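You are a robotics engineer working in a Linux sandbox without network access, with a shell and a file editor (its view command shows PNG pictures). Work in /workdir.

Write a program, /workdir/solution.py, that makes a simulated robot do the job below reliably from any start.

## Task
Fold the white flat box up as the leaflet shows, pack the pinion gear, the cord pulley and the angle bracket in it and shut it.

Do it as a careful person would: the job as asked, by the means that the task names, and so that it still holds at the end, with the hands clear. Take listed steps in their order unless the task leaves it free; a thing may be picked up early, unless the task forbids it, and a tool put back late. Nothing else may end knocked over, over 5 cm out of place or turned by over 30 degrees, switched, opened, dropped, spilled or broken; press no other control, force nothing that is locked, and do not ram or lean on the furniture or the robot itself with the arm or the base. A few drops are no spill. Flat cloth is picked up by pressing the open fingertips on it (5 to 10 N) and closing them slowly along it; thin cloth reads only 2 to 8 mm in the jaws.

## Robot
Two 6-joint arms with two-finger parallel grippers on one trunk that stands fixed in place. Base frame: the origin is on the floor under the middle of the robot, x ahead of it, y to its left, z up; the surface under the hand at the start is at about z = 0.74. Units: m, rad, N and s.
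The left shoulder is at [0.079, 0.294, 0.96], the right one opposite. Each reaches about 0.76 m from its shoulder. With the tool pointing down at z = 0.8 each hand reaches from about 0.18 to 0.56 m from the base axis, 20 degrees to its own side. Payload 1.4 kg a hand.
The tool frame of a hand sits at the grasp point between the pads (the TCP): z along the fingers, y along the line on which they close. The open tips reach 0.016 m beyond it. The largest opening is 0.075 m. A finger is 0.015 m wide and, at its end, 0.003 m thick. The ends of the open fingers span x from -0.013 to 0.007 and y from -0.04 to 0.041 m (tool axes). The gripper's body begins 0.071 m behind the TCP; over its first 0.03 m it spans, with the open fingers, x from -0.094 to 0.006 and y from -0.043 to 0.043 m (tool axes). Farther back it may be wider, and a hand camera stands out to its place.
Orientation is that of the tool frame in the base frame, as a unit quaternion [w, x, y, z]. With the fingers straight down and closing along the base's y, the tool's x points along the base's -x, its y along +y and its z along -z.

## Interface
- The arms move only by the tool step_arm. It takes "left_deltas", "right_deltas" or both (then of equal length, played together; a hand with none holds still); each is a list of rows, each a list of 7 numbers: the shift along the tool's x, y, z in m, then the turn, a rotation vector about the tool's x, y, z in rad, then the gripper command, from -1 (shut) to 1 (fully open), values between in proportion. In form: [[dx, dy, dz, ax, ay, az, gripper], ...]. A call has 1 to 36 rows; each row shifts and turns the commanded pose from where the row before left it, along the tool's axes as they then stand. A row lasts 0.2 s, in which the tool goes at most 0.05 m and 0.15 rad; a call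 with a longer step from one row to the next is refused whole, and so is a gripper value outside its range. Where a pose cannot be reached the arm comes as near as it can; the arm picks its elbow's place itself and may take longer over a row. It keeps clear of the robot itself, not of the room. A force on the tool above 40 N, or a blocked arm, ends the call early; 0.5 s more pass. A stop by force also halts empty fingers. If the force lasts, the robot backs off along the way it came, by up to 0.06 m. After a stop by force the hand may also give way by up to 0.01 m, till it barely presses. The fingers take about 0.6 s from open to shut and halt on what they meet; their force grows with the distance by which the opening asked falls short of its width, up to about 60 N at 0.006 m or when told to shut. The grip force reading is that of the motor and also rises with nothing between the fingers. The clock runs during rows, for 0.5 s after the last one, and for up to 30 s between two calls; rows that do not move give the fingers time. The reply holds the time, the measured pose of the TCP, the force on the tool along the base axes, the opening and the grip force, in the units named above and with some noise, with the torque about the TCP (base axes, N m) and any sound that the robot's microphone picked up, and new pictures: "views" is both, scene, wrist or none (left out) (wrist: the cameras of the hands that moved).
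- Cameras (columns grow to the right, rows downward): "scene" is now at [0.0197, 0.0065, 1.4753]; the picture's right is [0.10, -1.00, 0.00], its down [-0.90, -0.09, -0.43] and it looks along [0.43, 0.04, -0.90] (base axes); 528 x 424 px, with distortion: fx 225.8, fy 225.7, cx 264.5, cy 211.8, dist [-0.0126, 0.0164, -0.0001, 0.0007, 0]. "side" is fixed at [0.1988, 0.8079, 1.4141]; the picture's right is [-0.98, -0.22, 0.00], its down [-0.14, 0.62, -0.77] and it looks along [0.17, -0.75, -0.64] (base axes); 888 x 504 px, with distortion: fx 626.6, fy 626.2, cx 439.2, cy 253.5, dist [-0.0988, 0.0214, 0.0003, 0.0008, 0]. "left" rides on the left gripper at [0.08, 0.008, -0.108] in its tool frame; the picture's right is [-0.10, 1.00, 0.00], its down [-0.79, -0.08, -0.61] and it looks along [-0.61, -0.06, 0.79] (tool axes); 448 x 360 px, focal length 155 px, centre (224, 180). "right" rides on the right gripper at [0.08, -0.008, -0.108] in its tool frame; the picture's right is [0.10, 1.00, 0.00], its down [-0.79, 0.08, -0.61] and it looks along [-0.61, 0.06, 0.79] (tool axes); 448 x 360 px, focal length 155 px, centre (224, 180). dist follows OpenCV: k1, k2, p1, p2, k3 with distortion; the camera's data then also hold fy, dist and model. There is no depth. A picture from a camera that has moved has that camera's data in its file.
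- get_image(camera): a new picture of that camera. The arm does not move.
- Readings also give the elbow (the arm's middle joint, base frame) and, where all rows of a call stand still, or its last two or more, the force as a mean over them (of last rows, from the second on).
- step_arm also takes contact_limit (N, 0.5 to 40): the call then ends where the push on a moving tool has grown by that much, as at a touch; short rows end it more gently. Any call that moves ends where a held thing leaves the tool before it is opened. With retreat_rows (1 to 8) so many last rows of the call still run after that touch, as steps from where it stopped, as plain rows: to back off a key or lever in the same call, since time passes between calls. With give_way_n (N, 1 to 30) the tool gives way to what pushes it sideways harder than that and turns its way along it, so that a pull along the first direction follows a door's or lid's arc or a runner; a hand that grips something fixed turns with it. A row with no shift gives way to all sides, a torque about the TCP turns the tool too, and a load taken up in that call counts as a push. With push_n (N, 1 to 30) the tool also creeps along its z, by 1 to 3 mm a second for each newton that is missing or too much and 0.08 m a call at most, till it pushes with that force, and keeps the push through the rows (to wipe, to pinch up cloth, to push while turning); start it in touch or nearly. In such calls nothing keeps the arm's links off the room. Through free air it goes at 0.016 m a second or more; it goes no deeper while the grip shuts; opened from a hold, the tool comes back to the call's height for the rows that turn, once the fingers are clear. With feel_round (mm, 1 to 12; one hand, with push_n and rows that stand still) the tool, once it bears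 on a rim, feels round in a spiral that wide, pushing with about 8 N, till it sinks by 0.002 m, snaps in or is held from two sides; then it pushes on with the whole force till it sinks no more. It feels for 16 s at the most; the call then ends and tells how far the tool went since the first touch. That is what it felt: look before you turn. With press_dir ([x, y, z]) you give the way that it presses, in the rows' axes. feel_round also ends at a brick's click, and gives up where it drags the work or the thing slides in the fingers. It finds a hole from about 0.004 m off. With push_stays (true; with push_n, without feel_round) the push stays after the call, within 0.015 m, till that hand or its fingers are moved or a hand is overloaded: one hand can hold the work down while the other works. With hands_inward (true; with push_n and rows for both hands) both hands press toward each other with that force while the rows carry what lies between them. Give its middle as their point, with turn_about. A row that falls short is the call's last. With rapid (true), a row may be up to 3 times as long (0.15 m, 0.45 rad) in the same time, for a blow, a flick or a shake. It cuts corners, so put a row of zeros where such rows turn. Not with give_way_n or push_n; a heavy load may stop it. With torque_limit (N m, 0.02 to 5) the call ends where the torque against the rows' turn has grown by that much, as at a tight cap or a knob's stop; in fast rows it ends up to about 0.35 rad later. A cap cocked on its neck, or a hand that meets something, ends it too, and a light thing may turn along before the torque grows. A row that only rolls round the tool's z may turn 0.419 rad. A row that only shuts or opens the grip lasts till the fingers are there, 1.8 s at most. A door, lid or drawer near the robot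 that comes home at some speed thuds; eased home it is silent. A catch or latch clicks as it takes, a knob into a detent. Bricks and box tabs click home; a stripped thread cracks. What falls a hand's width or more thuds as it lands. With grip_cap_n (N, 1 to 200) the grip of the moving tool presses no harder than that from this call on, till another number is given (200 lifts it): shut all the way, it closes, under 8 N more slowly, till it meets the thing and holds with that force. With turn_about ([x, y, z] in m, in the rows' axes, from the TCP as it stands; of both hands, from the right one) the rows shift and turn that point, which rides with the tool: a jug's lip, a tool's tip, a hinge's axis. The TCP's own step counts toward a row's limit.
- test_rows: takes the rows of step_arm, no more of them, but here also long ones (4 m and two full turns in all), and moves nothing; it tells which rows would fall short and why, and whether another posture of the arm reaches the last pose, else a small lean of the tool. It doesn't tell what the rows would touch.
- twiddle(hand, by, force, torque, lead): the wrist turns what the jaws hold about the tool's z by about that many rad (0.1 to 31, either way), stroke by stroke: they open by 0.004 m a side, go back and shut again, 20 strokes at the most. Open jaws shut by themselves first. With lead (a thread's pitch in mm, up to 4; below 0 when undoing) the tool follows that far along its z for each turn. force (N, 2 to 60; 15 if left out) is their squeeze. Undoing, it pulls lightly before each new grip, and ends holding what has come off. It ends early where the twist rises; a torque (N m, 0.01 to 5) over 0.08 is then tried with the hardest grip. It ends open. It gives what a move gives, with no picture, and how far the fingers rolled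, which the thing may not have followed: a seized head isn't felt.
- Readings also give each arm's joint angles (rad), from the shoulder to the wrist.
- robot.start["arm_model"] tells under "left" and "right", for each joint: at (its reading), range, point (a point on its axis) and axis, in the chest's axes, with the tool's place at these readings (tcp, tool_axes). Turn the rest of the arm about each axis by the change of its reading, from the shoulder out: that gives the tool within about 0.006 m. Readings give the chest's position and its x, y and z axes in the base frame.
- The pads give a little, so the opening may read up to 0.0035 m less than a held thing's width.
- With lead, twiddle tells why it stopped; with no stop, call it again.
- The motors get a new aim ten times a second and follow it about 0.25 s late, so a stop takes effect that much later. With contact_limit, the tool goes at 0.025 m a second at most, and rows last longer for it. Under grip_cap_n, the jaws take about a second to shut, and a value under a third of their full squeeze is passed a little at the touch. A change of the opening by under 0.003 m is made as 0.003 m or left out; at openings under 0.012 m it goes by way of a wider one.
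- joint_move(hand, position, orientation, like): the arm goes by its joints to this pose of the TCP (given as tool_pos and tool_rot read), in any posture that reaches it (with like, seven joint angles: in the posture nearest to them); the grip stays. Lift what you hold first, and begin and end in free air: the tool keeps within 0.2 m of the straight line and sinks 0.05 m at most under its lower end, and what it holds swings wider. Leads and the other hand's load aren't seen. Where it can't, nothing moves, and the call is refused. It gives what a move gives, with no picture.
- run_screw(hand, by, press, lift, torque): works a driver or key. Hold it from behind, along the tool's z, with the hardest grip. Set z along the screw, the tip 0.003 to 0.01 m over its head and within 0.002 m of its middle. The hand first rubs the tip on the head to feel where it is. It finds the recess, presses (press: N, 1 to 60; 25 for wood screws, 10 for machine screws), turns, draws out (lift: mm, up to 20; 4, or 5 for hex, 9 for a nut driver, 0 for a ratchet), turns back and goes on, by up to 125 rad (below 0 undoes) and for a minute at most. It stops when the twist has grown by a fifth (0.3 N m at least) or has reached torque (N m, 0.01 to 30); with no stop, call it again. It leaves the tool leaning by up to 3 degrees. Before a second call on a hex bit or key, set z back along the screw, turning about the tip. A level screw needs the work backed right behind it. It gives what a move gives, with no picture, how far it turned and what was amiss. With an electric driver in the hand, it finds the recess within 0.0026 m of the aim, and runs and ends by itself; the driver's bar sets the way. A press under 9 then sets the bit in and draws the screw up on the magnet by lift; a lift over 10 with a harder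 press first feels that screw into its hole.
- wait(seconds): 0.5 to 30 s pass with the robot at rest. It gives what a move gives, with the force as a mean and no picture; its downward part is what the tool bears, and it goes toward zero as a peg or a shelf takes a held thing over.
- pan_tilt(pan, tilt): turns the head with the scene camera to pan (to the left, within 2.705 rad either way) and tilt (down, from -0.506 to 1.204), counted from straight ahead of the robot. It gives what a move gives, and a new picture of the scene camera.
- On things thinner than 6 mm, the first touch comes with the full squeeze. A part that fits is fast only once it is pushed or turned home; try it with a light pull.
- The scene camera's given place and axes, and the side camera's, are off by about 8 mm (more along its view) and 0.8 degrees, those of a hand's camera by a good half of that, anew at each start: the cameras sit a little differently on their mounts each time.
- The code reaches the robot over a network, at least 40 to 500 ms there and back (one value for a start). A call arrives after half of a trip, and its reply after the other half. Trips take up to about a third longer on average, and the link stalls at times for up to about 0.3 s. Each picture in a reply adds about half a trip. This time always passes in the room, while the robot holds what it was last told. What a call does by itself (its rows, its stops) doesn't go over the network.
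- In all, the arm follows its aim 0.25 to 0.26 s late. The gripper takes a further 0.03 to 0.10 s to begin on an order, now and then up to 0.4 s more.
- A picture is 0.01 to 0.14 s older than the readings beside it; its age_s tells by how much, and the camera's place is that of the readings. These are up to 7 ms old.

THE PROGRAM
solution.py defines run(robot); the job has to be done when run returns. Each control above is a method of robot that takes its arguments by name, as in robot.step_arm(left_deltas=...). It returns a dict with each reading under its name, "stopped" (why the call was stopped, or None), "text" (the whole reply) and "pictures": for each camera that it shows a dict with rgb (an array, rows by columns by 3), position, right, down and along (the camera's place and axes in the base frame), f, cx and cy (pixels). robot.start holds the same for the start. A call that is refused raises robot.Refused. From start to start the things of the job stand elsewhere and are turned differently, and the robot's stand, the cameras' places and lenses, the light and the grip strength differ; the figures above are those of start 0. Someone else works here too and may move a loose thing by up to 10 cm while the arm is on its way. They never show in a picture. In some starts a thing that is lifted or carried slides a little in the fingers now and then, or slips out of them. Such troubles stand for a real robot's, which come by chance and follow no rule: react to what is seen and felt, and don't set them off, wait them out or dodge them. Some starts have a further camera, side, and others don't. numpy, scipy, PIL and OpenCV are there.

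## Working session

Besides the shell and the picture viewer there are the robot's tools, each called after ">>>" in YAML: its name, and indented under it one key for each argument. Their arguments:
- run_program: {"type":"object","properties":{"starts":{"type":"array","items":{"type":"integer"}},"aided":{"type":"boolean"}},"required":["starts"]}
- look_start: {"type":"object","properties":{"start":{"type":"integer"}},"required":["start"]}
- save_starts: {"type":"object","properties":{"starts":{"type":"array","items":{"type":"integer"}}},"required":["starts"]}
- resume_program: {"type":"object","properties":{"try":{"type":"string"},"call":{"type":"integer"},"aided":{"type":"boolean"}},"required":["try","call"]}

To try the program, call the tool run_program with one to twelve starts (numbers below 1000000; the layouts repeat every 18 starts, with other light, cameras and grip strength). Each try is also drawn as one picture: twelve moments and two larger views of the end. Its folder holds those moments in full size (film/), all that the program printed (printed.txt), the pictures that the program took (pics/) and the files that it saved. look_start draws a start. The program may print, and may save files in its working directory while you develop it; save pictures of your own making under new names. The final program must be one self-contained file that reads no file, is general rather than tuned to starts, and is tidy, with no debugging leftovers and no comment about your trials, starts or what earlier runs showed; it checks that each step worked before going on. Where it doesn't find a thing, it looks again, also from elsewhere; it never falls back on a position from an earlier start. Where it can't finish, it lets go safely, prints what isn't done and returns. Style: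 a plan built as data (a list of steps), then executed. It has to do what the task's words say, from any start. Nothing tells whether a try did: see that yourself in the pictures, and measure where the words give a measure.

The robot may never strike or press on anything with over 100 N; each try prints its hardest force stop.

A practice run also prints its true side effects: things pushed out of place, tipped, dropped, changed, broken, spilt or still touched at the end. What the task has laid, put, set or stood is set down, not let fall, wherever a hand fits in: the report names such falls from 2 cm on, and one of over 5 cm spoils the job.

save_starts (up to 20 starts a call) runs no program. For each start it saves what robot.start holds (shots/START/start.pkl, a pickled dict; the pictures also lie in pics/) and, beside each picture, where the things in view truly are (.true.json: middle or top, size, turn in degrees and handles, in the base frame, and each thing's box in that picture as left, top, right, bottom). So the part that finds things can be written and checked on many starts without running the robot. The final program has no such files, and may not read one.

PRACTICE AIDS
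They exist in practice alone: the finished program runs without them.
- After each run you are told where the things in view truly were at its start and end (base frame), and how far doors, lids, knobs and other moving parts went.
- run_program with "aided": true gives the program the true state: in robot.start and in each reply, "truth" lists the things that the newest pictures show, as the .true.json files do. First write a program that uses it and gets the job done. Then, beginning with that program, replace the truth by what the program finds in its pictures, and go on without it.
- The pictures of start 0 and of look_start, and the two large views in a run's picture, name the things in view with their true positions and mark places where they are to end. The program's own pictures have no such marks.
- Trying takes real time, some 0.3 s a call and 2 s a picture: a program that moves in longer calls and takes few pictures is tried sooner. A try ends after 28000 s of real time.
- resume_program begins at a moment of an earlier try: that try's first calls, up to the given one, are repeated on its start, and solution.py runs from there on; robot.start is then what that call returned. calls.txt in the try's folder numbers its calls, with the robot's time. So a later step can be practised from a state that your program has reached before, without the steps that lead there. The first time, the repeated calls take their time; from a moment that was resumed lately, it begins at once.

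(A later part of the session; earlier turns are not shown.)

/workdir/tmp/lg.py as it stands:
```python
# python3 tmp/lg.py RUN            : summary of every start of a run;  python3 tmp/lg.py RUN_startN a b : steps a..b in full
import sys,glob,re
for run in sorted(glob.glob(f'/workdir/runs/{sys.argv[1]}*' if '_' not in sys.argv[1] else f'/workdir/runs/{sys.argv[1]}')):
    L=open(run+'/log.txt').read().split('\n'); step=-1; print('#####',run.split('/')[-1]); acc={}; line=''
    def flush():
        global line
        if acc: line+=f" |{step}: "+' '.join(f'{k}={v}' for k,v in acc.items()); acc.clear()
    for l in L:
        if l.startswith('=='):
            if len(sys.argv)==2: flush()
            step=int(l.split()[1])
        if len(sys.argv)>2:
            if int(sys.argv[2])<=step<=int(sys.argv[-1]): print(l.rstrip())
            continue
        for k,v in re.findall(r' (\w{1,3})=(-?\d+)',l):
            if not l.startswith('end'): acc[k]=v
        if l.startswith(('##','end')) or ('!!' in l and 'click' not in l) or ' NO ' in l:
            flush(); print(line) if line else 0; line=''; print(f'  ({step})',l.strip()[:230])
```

```bash
cd /workdir; wc -l src/*; python3 tmp/lg.py 074 | cut -c1-260 | head -120
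```

```text
   135 src/a_geo.py
   128 src/b_box.py
   370 src/c_arm.py
   382 src/d_eye.py
    79 src/e_parts.py
   231 src/f_job.py
   204 src/g_parts.py
   313 src/h_tray.py
   253 src/i_lid.py
    94 src/j_plan.py
    95 src/z_dev.py
  2284 total
##### 074_start19
 |7: rs=87 rbe=-14 rfe=-14 |8: ls=19
  (8) !! 93 ['stopped in row 11 (left hand): the force on the tool passed its limit at 40 N (the readings are from after the stop); the commanded pose is now the me']
 |8: ls=87 lbe=-13 lfe=-13 |9: rs=87 bw=-0 l=0 rbe=86 rfe=89 |10: ls=87 lbe=85 bw=-1 l=1 lfe=89 |11: rs=87 bw=0 ls=87 wt=95 iw=7
  (11) !! 179 ['stopped in row 4 (right hand): the held thing left the tool; the commanded pose is now the measured one']
 |11: wt=55 iw=1 rfe=85 |12: iw=-1 fw=30 wt=54 |13: fw=91 rs=90 lfe=90 rfe=91 wt=98 iw=50 ls=90
  (13) !! 203 ['stopped in row 7 (right hand): the held thing left the tool; the commanded pose is now the measured one']
 |13: fw=90 wt=80 iw=99 rs=89 rfe=89 ls=88 |14: wt=89 iw=90 |19: iw=92 l=15 lf=2 bw=47 |20: l=1 rlw=91 lf=-1 |21: llw=91 lf=-1 |22: lf=55 |23: bw=86 lbe=89 l=97 rbe=89 wt=87 lf=82 ls=90
  (23) ## The box is folded, packed and shut.
  (23) end 763 s box[365 -18]1 gear[315 -19 754] pulley[357 8 753] bracket[385 -28 754] ls=90 lbe=89 lfe=90 llw=91 bw=86 fw=89 wt=87 iw=92 l=97 rs=90 rbe=89 rlw=91 lf=82 rfe=90
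##### 074_start22
 |7: rs=87 rbe=-12 rfe=-12 |8: ls=84 lfe=-6 lbe=-6 |9: rs=87 rbe=87 bw=-1 l=1 rfe=89 |10: ls=85 lbe=86 bw=-0 l=0 lfe=89 |11: rs=87 ls=85
  (11) !! 169 ['stopped in row 14 (left hand): the arm was blocked; the commanded pose is now the measured one']
 |11: iw=1 wt=53 rfe=87 |12: wt=53 fw=25 |13: fw=90 lfe=91 rfe=90 ls=88 iw=101 wt=80 rs=88 |14: iw=90 wt=89 |19: iw=92 l=14 lf=2 bw=47 |20: l=1 rlw=93 lf=-1 |21: llw=92 lf=-1 |22: lf=55 |23: bw=86 lbe=89 rbe=89 l=96 wt=87 lf=82 ls=90
  (23) ## The box is folded, packed and shut.
  (23) end 801 s box[381 -29]-1 gear[329 -24 754] pulley[375 1 753] bracket[420 -37 754] lfe=90 ls=90 iw=92 wt=87 fw=89 lbe=89 rs=89 rbe=89 rfe=90 rlw=91 bw=86 l=96 llw=90 lf=82
##### 074_start23
 |7: rs=86 rfe=-10 rbe=-10 |8: ls=86 lbe=-10 lfe=-10 |9: rs=86 rbe=84 bw=-0 l=0 rfe=89 |10: rs=86 ls=86 lbe=87 bw=-0 l=1 lfe=89 |11: rs=86 ls=86 iw=7 wt=90
  (11) !! 188 ['stopped in row 5 (right hand): the held thing left the tool; the commanded pose is now the measured one']
  (11) !! 191 ['stopped in row 13 (left hand): the arm was blocked; the commanded pose is now the measured one']
 |11: rs=83 iw=1 wt=52 rfe=87 |12: iw=-1 wt=52 fw=30 |13: fw=91 rfe=90 lfe=90 wt=79 rs=88 ls=88 iw=100 |14: iw=90 wt=89 fw=89 |19: iw=92 l=15 lf=2 bw=47 |20: l=2 rlw=92 lf=-1 |21: llw=92 l=2 lf=-1 |22: bw=44 lf=55 |23: bw=88 lbe=89 rbe=89 l=96 lf=83 ls=90
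  (23) ## The box is folded, packed and shut.
  (23) end 793 s box[377 -19]2 gear[326 -18 754] pulley[365 14 753] bracket[412 -23 754] rfe=90 rs=89 lbe=89 llw=91 ls=90 iw=92 wt=88 fw=89 rbe=89 lfe=90 bw=86 l=96 rlw=91 lf=82
##### 074_start24
 |7: rs=88 rfe=-16 rbe=-16 |8: ls=87 lfe=-14 lbe=-14 |9: rs=88 rbe=85 rfe=88 bw=-0 l=0 |10: ls=88 lbe=86 bw=-2 l=0 lfe=89 |11: rs=88 bw=-0 ls=88 wt=94 iw=9
  (11) !! 169 ['stopped in row 4 (right hand): the held thing left the tool; the commanded pose is now the measured one']
 |11: wt=55 iw=1 rfe=86 |12: wt=54 iw=0 fw=28 |13: fw=87 lfe=89 rfe=89 wt=98 iw=47 ls=90 rs=90
  (13) !! 193 ['stopped in row 3 (right hand): the held thing left the tool; the commanded pose is now the measured one']
 |13: iw=99 ls=88 fw=90 wt=79 rs=88 |14: wt=89 iw=90 |19: iw=92 l=14 bw=46 lf=2 |20: l=1 rlw=92 lf=-1 |21: llw=91 lf=-1 |22: lf=54 |23: bw=61 lbe=87 l=8 rbe=87
  (23) 290   see r NO 22/94 d[0 0 0] e[14 75 7] bw~90/2(61) l~131/4(8)
  (23) 291   see s NO 13/49 d[0 0 0] e[14 75 7] bw~90/3(61) l~131/4(8)
  (23) ## Could not shut the lid: the box is not as it should be
 |23: bw=52 rbe=91 iw=93 wt=87 lbe=86 l=48 lf=66
  (23) ## Could not shut the lid: the lid does not stay shut
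  (23) !! 325 ['stopped in row 4 (right hand): the force on the tool passed its limit at 40 N (the readings are from after the stop); the commanded pose is now the me']
  (23) ## Could not shut the lid: an arm was stopped in row 4 (right hand): the force on the tool passed its limit at 40 N (the readings are from after the stop); the commanded pose is now the measured one
  (23) ## Not done: shut the lid.
 |23: rbe=86
  (23) end 725 s box[363 -48]-1 gear[308 -80 754] pulley[351 -78 753] bracket[396 -85 754] ls=89 lfe=89 lbe=86 fw=89 wt=86 iw=93 bw=52 llw=91 l=48 rs=89 rfe=89 rbe=86 rlw=92 lf=66
##### 074_start25
 |7: rs=88 rfe=-16 rbe=-16 |8: ls=85 lbe=-9 lfe=-9 |9: rs=88 rbe=84 bw=-1 l=1 rfe=89 |10: ls=85 lbe=84
  (10) 144   see l NO 15/30 d[0 0 0] e[0 8 2]
 |10: ls=86 lfe=89 bw=-1 l=1 |11: rs=88 ls=86 bw=0 iw=11 wt=96
  (11) !! 176 ['stopped in row 4 (right hand): the held thing left the tool; the commanded pose is now the measured one']
 |11: rs=86 iw=1 wt=56 |12: iw=-0 wt=51 fw=32 |13: fw=90 rfe=90 lfe=90 rs=89 iw=101 wt=79 ls=88 |14: iw=90 wt=88 |19: iw=93 l=14 lf=2 bw=46 |20: l=1 rlw=91 lf=-1 |21: llw=91 lf=-1 |22: bw=45 lf=54 |23: bw=66 lbe=87 rbe=87 l=9 wt=87
  (23) 295   see r NO 5/75 d[0 0 0] e[7 71 6] bw~90/2(66) l~139/4(9)
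  (23) 296   see s NO 4/39 d[0 0 0] e[7 71 6] bw~90/3(66) l~139/4(9)
  (23) ## Could not shut the lid: the box is not as it should be
 |23: bw=86 lbe=89 rbe=89 l=95 lf=83 ls=90
  (23) ## The box is folded, packed and shut.
  (23) end 693 s box[370 -37]-3 gear[317 -33 754] pulley[357 -4 753] bracket[393 -44 754] rfe=90 rs=89 iw=93 wt=86 fw=89 ls=90 lbe=89 lfe=90 rbe=89 llw=91 bw=86 l=96 rlw=91 lf=83
##### 074_start27
 |7: rs=87 rfe=-14 rbe=-14 |8: ls=58
  (8) 99   see l NO 16/47 d[0 0 0] e[2 -3 -1]
 |8: lfe=-34 ls=93 lbe=-34 |9: rs=87 rbe=86 rfe=89 bw=-0 l=0 |10: ls=90 bw=-2 lbe=86
  (10) 145   see l NO 20/47 d[0 0 0] e[5 -4 -1] lfe~-1/1(-34)
 |10: lfe=-24 ls=76 bw=0
  (10) ## Could not turn the left ears in: the left hand does not have the left front ear
 |10: lfe=-29 ls=78 rs=87
  (10) 165   see l NO 9/43 d[0 0 0] e[6 -4 -1]
 |10: lfe=89 ls=87 bw=-2 l=2 |11: rs=87 bw=1 l=0 ls=90 wt=52 iw=1 |12: wt=53 fw=25 |13: fw=91 rfe=90 wt=79 iw=100 rs=88 |14: fw=89 wt=89 iw=90 |19: iw=92 l=15 lf=2 bw=46 |20: l=4
  (20) 280   see l NO 43/86 d[0 0 0] e[3 -5 -1]
 |20: rlw=92 l=4 lf=-1 |21: l=2 llw=92 lf=-1
  (21) 298   see l NO 8/37 d[0 0 0] e[2 -6 -1] llw~91/12(92)
  (21) ## Could not fold the lid's left wing in: the left lid wing stands at 91 degrees
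 |21: wt=88 iw=93 bw=45
  (21) 312   see l NO 17/42 d[0 0 0] e[3 -8 -2] llw~107/2(92)
 |21: llw=92 lf=-1
  (21) ## Could not fold the lid's left wing in: the left lid wing stands at 93 degrees
 |21: bw=43
  (21) 332   see l NO 17/49 d[0 0 0] e[5 -8 -1] llw~76/3(92)
 |21: llw=92 lf=-1
  (21) ## Could not fold the lid's left wing in: the left lid wing stands at 92 degrees
  (21) ## Not done: fold the lid's left wing in; fold the lid's flap in; shut the lid.
 |21: wt=85
  (21) end 718 s box[458 -81]11 gear[404 -90 754] pulley[438 -55 753] bracket[482 -84 754] rs=89 rfe=89 rbe=86 lfe=90 ls=90 rlw=92 fw=89 wt=85 iw=94 bw=42 lbe=86 l=3 llw=92
##### 074_start28
  (1) 17   see s NO 17/84 d[0 0 0] e[1 7 1]
  (1) ## Could not learn the arms' errors: the pictures of the blank do not agree
  (1) 20   see s NO 17/84 d[0 0 0] e[13 3 2]
  (1) 36   see s NO 19/84 d[0 0 0] e[1 6 1]
  (1) ## Could not learn the arms' errors: the pictures of the blank do not agree
  (1) 39   see s NO 17/84 d[0 0 0] e[14 1 2]
  (1) 55   see s NO 19/84 d[0 0 0] e[2 6 1]
  (1) ## Could not learn the arms' errors: the pictures of the blank do not agree
  (1) ## Not done: learn the arms' errors; set the pinion gear aside; set the cord pulley aside; set the angle bracket aside; bring the box before the robot; refine the arms' errors; stand the right side up; stand the left side up; turn
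  (1) end 96 s box[445 -141]-3 gear[307 138 751] pulley[304 -295 750] bracket[470 -345 751]
##### 074_start29
 |7: rs=87 rfe=-15 rbe=-15 |8: ls=84 lfe=-3 lbe=-3 |9: rs=88 rbe=87 rfe=88
  (9) !! 137 ['stopped in row 5 (left hand): the force on the tool passed its limit at 40 N (the readings are from after the stop); the commanded pose is now the mea']
  (9) ## Could not turn the right ears in: an arm was stopped in row 5 (left hand): the force on the tool passed its limit at 40 N (the readings are from after the stop); the commanded pose is now the measured one
  (9) !! 142 ['stopped in row 2 (left hand): the force on the tool passed its limit at 40 N (the readings are from after the stop); the commanded pose is now the mea']
 |10: ls=84 lbe=86 lfe=89 bw=-0 l=0 |11: rs=88 ls=84 bw=1
  (11) !! 188 ['stopped in row 14 (left hand): the arm was blocked; the commanded pose is now the measured one']
 |11: wt=52 iw=1 rfe=86 rs=86 |12: fw=22 wt=52 |13: fw=90 rfe=89 lfe=90 ls=88 wt=80 iw=101 rs=88 |14: wt=89 iw=90 |19: iw=92 l=14 lf=2 bw=46 |20: l=1 rlw=92 lf=-1 |21: llw=91 lf=-1 |22: lf=55 |23: bw=84 lbe=89 l=83 rbe=89 wt=87 lf=70
  (23) ## Could not shut the lid: the flap does not go in
 |23: lbe=90 bw=83 l=76 rbe=90 rlw=90 lf=49 iw=94
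  (23) ## Could not shut the lid: the lid does not stay just over the front
 |23: lbe=90 bw=84 l=75 rbe=90 wt=85
  (23) ## Could not shut the lid: the lid does not stay just over the front
  (23) ## Not done: shut the lid.
 |23: bw=60 lbe=86 l=53
  (23) end 805 s box[375 -65]-5 gear[324 -47 754] pulley[366 -23 753] bracket[414 -67 754] lfe=89 ls=89 lbe=86 fw=89 wt=85 iw=94 bw=52 llw=90 rfe=89 rs=89 l=48 rbe=89 rlw=90 lf=50
##### 074_start32
 |7: rs=86 rfe=-11 rbe=-11 |8: ls=85 lfe=-8 lbe=-8 |9: rs=86 rbe=82 bw=-1 l=1 rfe=88 |10: rs=86 ls=86 lbe=84 lfe=89 bw=-0 |11: rs=86 ls=86 bw=1
  (11) !! 175 ['stopped in row 14 (left hand): the arm was blocked; the commanded pose is now the measured one']
 |11: wt=54 iw=1 |12: fw=22 wt=54 |13: fw=89 rfe=90 lfe=90 wt=80 iw=101 ls=87 rs=87 |14: wt=88 iw=91 |19: iw=93 bw=46 l=14 lf=2 rbe=85 |20: l=1
  (20) 266   see l NO 42/87 d[0 0 0] e[-5 -2 0]
 |20: rlw=92 l=1 lf=-1 |21: l=1 llw=92 lf=-1 bw=45 |22: lf=54 bw=43 |23: bw=91 rbe=90 l=65 lbe=90 wt=86
  (23) 300   see r NO 57/106 d[0 0 0] e[-5 -1 0] lbe~84/3(90) rbe~84/2(90)
  (23) 301   see s NO 19/35 d[0 0 0] e[-5 -1 0] lbe~84/3(90) rbe~84/3(90)
  (23) ## Could not shut the lid: the box is not as it should be
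 |23: bw=91 l=64 rbe=90 lbe=90 iw=95 lf=42
  (23) ## Could not shut the lid: the lid does not stay just over the front
 |23: lf=82 bw=86 l=95 lbe=90 rbe=89 iw=96 wt=84 ls=90
  (23) ## The box is folded, packed and shut.
  (23) end 739 s box[379 -19]-1 gear[329 -9 754] pulley[369 23 753] bracket[418 -16 754] rfe=90 rs=89 rbe=89 fw=89 wt=84 iw=95 bw=86 rlw=92 l=96 lfe=90 ls=90 lbe=90 llw=91 lf=82
##### 074_start33
 |7: rs=86 rfe=-11 rbe=-11 |8: ls=86 lbe=-11 lfe=-11 |9: rs=86 rbe=84 bw=-2 l=1 rfe=89 |10: ls=86 lbe=87 bw=-1 lfe=89 l=0 |11: rs=86 ls=86 bw=1 wt=60 iw=1 |12: iw=-0 fw=28 wt=59 |13: fw=87 rfe=90 rs=90 ls=90 wt=98 iw=39
  (13) !! 193 ['stopped in row 4 (right hand): the held thing left the tool; the commanded pose is now the measured one']
```

```bash
cd /workdir; cat src/i_lid.py
```

```text
# ---------------------------------------------------------------- folding the lid
#
# The right hand clasps the rolled front and turns the box so that the left one can work.
# The lid's swing is the sum of the back wall's and the lid's own angle: 180 is shut.

FLAP_REST = 54


def lid_angles(swing, bend, **flaps):
    back = min(swing - bend * min(1, swing / 50), 90)
    return {'back wall': back, 'lid': swing - back, **{name.replace('_', ' '): angle for name, angle in flaps.items()}}


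def lid_swing(job):
    return job.eye.angle('back wall') + job.eye.angle('lid')


def rim(job, grip=0, down=3, height=19):
    return job.at((0, -59.3, height), upright(-90), grip, -down * UP, pose=job.clasped)


def clasp(job, goal):
    """Takes the box by its rolled front, if the right hand does not have it yet, and slides it to a pose."""
    job.away('left')
    if job.clasped is None:
        job.move({'right': job.over('right', rim(job, 30), 0.08)})
        job.look('right')
        job.clasped = job.eye.pose
        job.move({'right': rim(job, 30, 0)})
        job.move({'right': [rim(job, 16, 0), rim(job, 0, 0), rim(job)]}, rest=2)
    job.check_grip('right', 'rolled front', 6.5, 11)
    job.clasped = goal
    job.eye.expect_at(goal, 0.002)
    job.move({'right': rim(job, down=2)}, turn=0.1, rest=2)
    job.eye.nudge((job.arms['right'].true_place() - rim(job).place)[:2])
    job.look('scene', 0)


def raise_back(job):
    """Tips the box to get a fingertip under the lid, and swings lid and back wall up past upright."""
    def under(swing, push=0, below=0, v=222):
        turn, shift = fold('lid', lid_angles(swing, 9))
        axes = upright(-90, np.interp(swing, [30, 90], [-57, -40]))
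        return job.at(turn @ [0, v, -HALF_CARD - below] + shift, axes, 0, push * turn[:, 2], finger(-2.5))

    if job.stands('back wall', 35):
        return
    clasp(job, SIDEWAYS)
    job.eye.expect({'back wall': 44}, 14)
    job.eye.expect({'lid': 4}, 3)
    job.move({'right': job.tipped(rim(job, down=2), -64, 10),
              'left': job.over('left', under(0, 0, -12, 268), 0.06) + [under(0, 0, -12, 268)]}, turn=0.06)
    job.move({'left': under(0, 0, -12, 224)})
    job.move({'right': job.tipped(rim(job, down=6), -64, -1), 'left': under(18, 1)})
    job.move({'left': [under(swing, 1.3) for swing in (35, 50, 65, 80, 95, 108)]}, rest=3)
    job.wait(4)
    job.move({'left': [under(85, 0.5), under(62), under(45), under(45, v=290), home('left')], 'right': rim(job)})
    job.eye.expect({f'{half} back ear': 88 for half in HANDS}, 3)
    job.look('scene')
    job.check('back wall', 33)


def pinch_flap(job, aim, flap, angle):
    job.move({'left': [aim(angle, 13), aim(angle), None]}, rest=2)
    job.check_grip('left', flap)


def fold_wing(job, half, slant, pose):
    """Rolls a wing nearly flat against the lid and holds it, so that it springs back square."""
    def aim(angle, grip=0, back=0):
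        angles = {'back wall': job.eye.angle('back wall'), 'lid': job.eye.angle('lid'), wing: angle}
        return job.on(wing, angles, [k * 102, 184, 0] - back * axes[:, 2], axes, grip)

    wing, k = f'{half} lid wing', SIGN[half]
    axes = pointing((-k * sin(slant), -cos(slant), 0), (k * cos(slant), -sin(slant), 0))
    if job.stands(wing, 85):
        return
    clasp(job, pose)
    first = max(15, job.eye.angle(wing))
    job.move({'left': aim(first, 36, 50).but(free=True)})
    job.look('left')
    job.move({'left': aim(first, 36)})
    pinch_flap(job, aim, wing, first)
    job.eye.expect({wing: 91}, 12)
    way = job.arms['left'].reachable([aim(angle) for angle in (*np.linspace(first, 135, 5)[1:], *range(140, 157, 2))])
    job.move({'left': way[:4] + way[-1:]}, turn=0.135, rest=2)
    job.wait(10)
    job.move({'left': [aim(125), aim(96), aim(96, 24), None, aim(96, 24, 55)]}, turn=0.135)
    job.look('left')
    job.check(wing, 80)


def fold_flap(job, pose):
    """Creases the lid's front flap only part of the way: its spring is what keeps the lid shut."""
    def aim(angle, grip=0, back=0, sink=0):
        angles = {'back wall': job.eye.angle('back wall') - sink, 'lid': job.eye.angle('lid'), 'lid flap': angle}
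        return job.on('lid flap', angles, (-0.4 * back, 229 + 0.9 * back, 0), axes, grip)

    axes = pointing((sin(60), -cos(60), 0), (cos(60), sin(60), 0))
    clasp(job, pose)
    first = np.clip(job.eye.angle('lid flap'), 5, 40)
    job.move({'left': [aim(first, 44, 35).but(free=True), aim(first, 44)]})
    pinch_flap(job, aim, 'lid flap', first)
    job.move({'left': [aim(max(first, 35)), aim(70, sink=3), aim(107, sink=8)]}, turn=0.135, rest=3)
    job.check_grip('left', 'lid flap')
    job.move({'left': [aim(80, sink=3), aim(58), aim(58, 30), None, aim(58, 30, 35), aim(58, 30, 35).moved(0.03 * UP)]}, turn=0.135)
    job.eye.expect({'back wall': job.eye.angle('back wall') - 3, 'lid flap': FLAP_REST}, 3)


# ---------------------------------------------------------------- shutting the lid

POISED = 153
SHUT = {'back wall': 86, 'lid': 94, 'lid flap': 85}
SPRUNG = [{'back wall': 50, 'lid': bend, 'lid flap': FLAP_REST + 5} for bend in (6, 20, 35, 50)]


class Closing:
    """The two hands' aims while the lid is shut.

    The left hand's shut fingertips push on the lid, reach mm from its hinge, aiming lead
    degrees ahead of it. The right hand holds the front, then guides the flap in.
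    """

    def __init__(self, job):
        self.job, self.pose, self.bend = job, job.eye.pose, job.eye.angle('lid')
        self.reach, self.lead = 46, 0

    def thumb(self, swing, moment=0, inward=0, back=0):
        """The left hand at a swing, with a moment (N mm) about the lid's hinge and a push toward that hinge."""
        turn, shift = fold('lid', lid_angles(swing + self.lead, self.bend))
        axes = upright(-90, np.interp(swing, [50, 104, 138, 152], [-68, -74, -42, -20]))
        return self.job.at(turn @ [0, 100 + self.reach, -HALF_CARD] + shift - back * axes[:, 2], axes, 0,
                           turn @ [0, -inward, min(moment / self.reach, 19)], pose=self.pose)

    def hook(self, lean, push):
        """The right hand's jaws loosely over the front, leaning out of the lid's way."""
        grip = np.interp(lean, [0, 30], [14, 20])
        return self.job.at((0, -64, np.interp(lean, [0, 15], [24, 31])), upright(-90, lean), grip, (0, push, 0),
                           finger(-grip / 2), pose=self.job.clasped)

    def horn(self, v, height, lean=14, push=0, down=0):
        """The right hand as a shoehorn: the flap's edge bears on the back of its far finger."""
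        return self.job.at((0, v, height), upright(-90, lean), 36, (0, push, -down), finger(20.5))

    def under_edge(self, v):
        """The height for the horn's tip when the flap's edge has been pushed back to v."""
        turn, shift = fold('lid', {hinge: self.job.eye.angle(hinge) for hinge in ('back wall', 'lid')})
        _, hinge, height = turn @ [0, 216, 0] + shift
        return max(46, height - math.sqrt(max(28.5 ** 2 - (hinge - v) ** 2, 14 ** 2)) - 13)

    def tip(self, hand):
        return self.job.in_box(self.job.arms[hand].true_place())

    def felt_swing(self, place=None):
        """The swing of a lid that touches the left fingertips, or another place, with the back wall upright."""
        _, v, height = self.tip('left') if place is None else self.job.in_box(place)
        return 180 - math.degrees(math.atan2(height - 40.3, 62.5 - v))

    def poise(self, swing, moment, inward):
        """Aims afresh at the poised lid, from the box's place and the lid's swing as they are now known."""
        _, v, height = self.tip('left')
        self.pose, self.reach = self.job.eye.pose, np.clip(math.hypot(62.5 - v, height - 40), 30, 62)
        self.lead = np.clip(self.felt_swing(self.job.arms['left'].aim.place) - swing, -8, 10)
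        return self.thumb(POISED, moment, inward)


def lower_lid(job, hands):
    """Swings the lid down until its wings are inside the sides and its flap is over the front."""
    def ahead(aim):
        return -aim.force @ box_frame(hands.pose)[1][:, 1]

    def swing(stages, right):
        way = [hands.thumb(*stage) for stage in stages if stage[0] > first + 5 or stage is stages[-1]]
        job.move({'left': way, 'right': [right(ahead(aim)) for aim in way]}, rest=2)
        return ahead(way[-1])

    first = lid_swing(job)
    job.move({'left': [hands.thumb(first - 3, back=125).moved(0.01 * UP, free=True), hands.thumb(first - 3, back=50),
                       hands.thumb(first - 3, back=8), hands.thumb(first + 3, 25)]})
    shares = np.interp([78, 92, 100, 109], [first, max(first + 25, 109)], [0, 1]) if first > 62 else [0.4, 0.6, 0.83, 1]
    push = swing([(angle, 240 * share, 1.7 * share) for angle, share in zip((78, 92, 100, 109), shares)],
                 lambda push: rim(job).but(force=hands.hook(0, 0.7 * push).force - 2 * UP))
    job.move({'right': [hands.hook(lean, 0.85 * push) for lean in (0, 15, 35, 58)]}, turn=0.1)
    swing([(122, 240, 1.6), (138, 235, 0.6), (148, 220, 0.5), (POISED, 205, 0.6), (POISED, 190, 0.7)],
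          lambda push: hands.hook(58, push - 0.6))
    for _ in range(3):
        job.eye.nudge(box_frame(job.eye.pose)[1][:2, 1] * (hands.tip('right')[1] + 64) * MM)
        if hands.felt_swing() > 147:
            break
        job.move({'left': hands.poise(hands.felt_swing(), 200, 0.6), 'right': hands.hook(58, 2)}, rest=3)
    else:
        raise Trouble('the lid does not come down')
    hook = hands.hook(58, 0)
    job.clasped = None
    job.move({'right': [hook.moved(0.002 * UP - 0.035 * hook.axes[:, 2]), hands.horn(-95, 58), hands.horn(-82, 60)]}, turn=0.13)


def poise_lid(job, hands):
    """Measures the lid's swing, and corrects it until there is room for the horn under the flap's edge."""
    for _ in range(4):
        job.eye.expect({'back wall': 90.5}, 1)
        job.eye.expect({'lid': hands.felt_swing() - 90.5, 'lid flap': FLAP_REST}, 4)
        job.look('right', 0.005)
        poised = hands.poise(lid_swing(job), 190, 0.7)
        if abs(lid_swing(job) - POISED) < 4.5:
            job.eye.expect({'lid': POISED - job.eye.angle('back wall')}, 2)
            return
        job.move({'left': poised}, rest=3)
    raise Trouble('the lid does not stay just over the front')


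def tuck_flap(job, hands):
    """Bends the flap back with the horn, slides both in behind the front and draws the horn out."""
    def both(*stages):
        job.move({'left': [hands.thumb(*left) for left, _ in stages],
                  'right': [hands.horn(*right) for _, right in stages]}, speed=0.012, rest=2)

    both(*(((POISED, moment, inward), (v, hands.under_edge(v), 14, push))
           for moment, inward, v, push in ((190, 0.7, -80, 0), (190, 0.7, -69, 0.3), (225, 0.4, -62, 2), (260, -0.1, -55, 3.3),
                                           (290, -0.7, -47, 4.5))))
    both(((158, 340, -1), (-47, 42, 23, 4.8, 0.5)), ((166, 450, -1.2), (-44, 29, 30, 4.5, 0.5)))
    if hands.tip('right')[2] > 36:
        raise Trouble('the flap does not go in')
    both(((170, 780, -0.5), (-45, 28, 30, 3.5)))
    both(((171, 800, 0), (-53, 42, 32, 1.5, -3)), ((173, 760, 0), (-64, 58, 32, 0, -1)), ((176, 700, 0), (-85, 66, 14)))


def find_lid(job):
    """Looks from the head how the lid stands with the hands off it; the parts show unless it is shut."""
    job.away()
    view, picture = job.eye.view('scene')
    stands = SPRUNG if any(find_part(name, view) for name in PARTS) else [SHUT]
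    x, y, yaw = job.eye.pose
    if not job.eye.locate('scene', view, picture, yaw + np.arange(-30, 31, 5), (x, y), 0.14, stands):
        raise Trouble('the box is not as it should be')


def shut_lid(job, pose):
    if lid_swing(job) > 173:
        return
    clasp(job, pose)
    hands = Closing(job)
    lower_lid(job, hands)
    poise_lid(job, hands)
    tuck_flap(job, hands)
    job.move({'left': hands.thumb(180, 850)}, rest=3)
    job.wait(5)
    job.move({'left': [hands.thumb(179), hands.thumb(179, back=50)]})
    find_lid(job)
    if lid_swing(job) < 173:
        raise Trouble('the lid does not stay shut')
```

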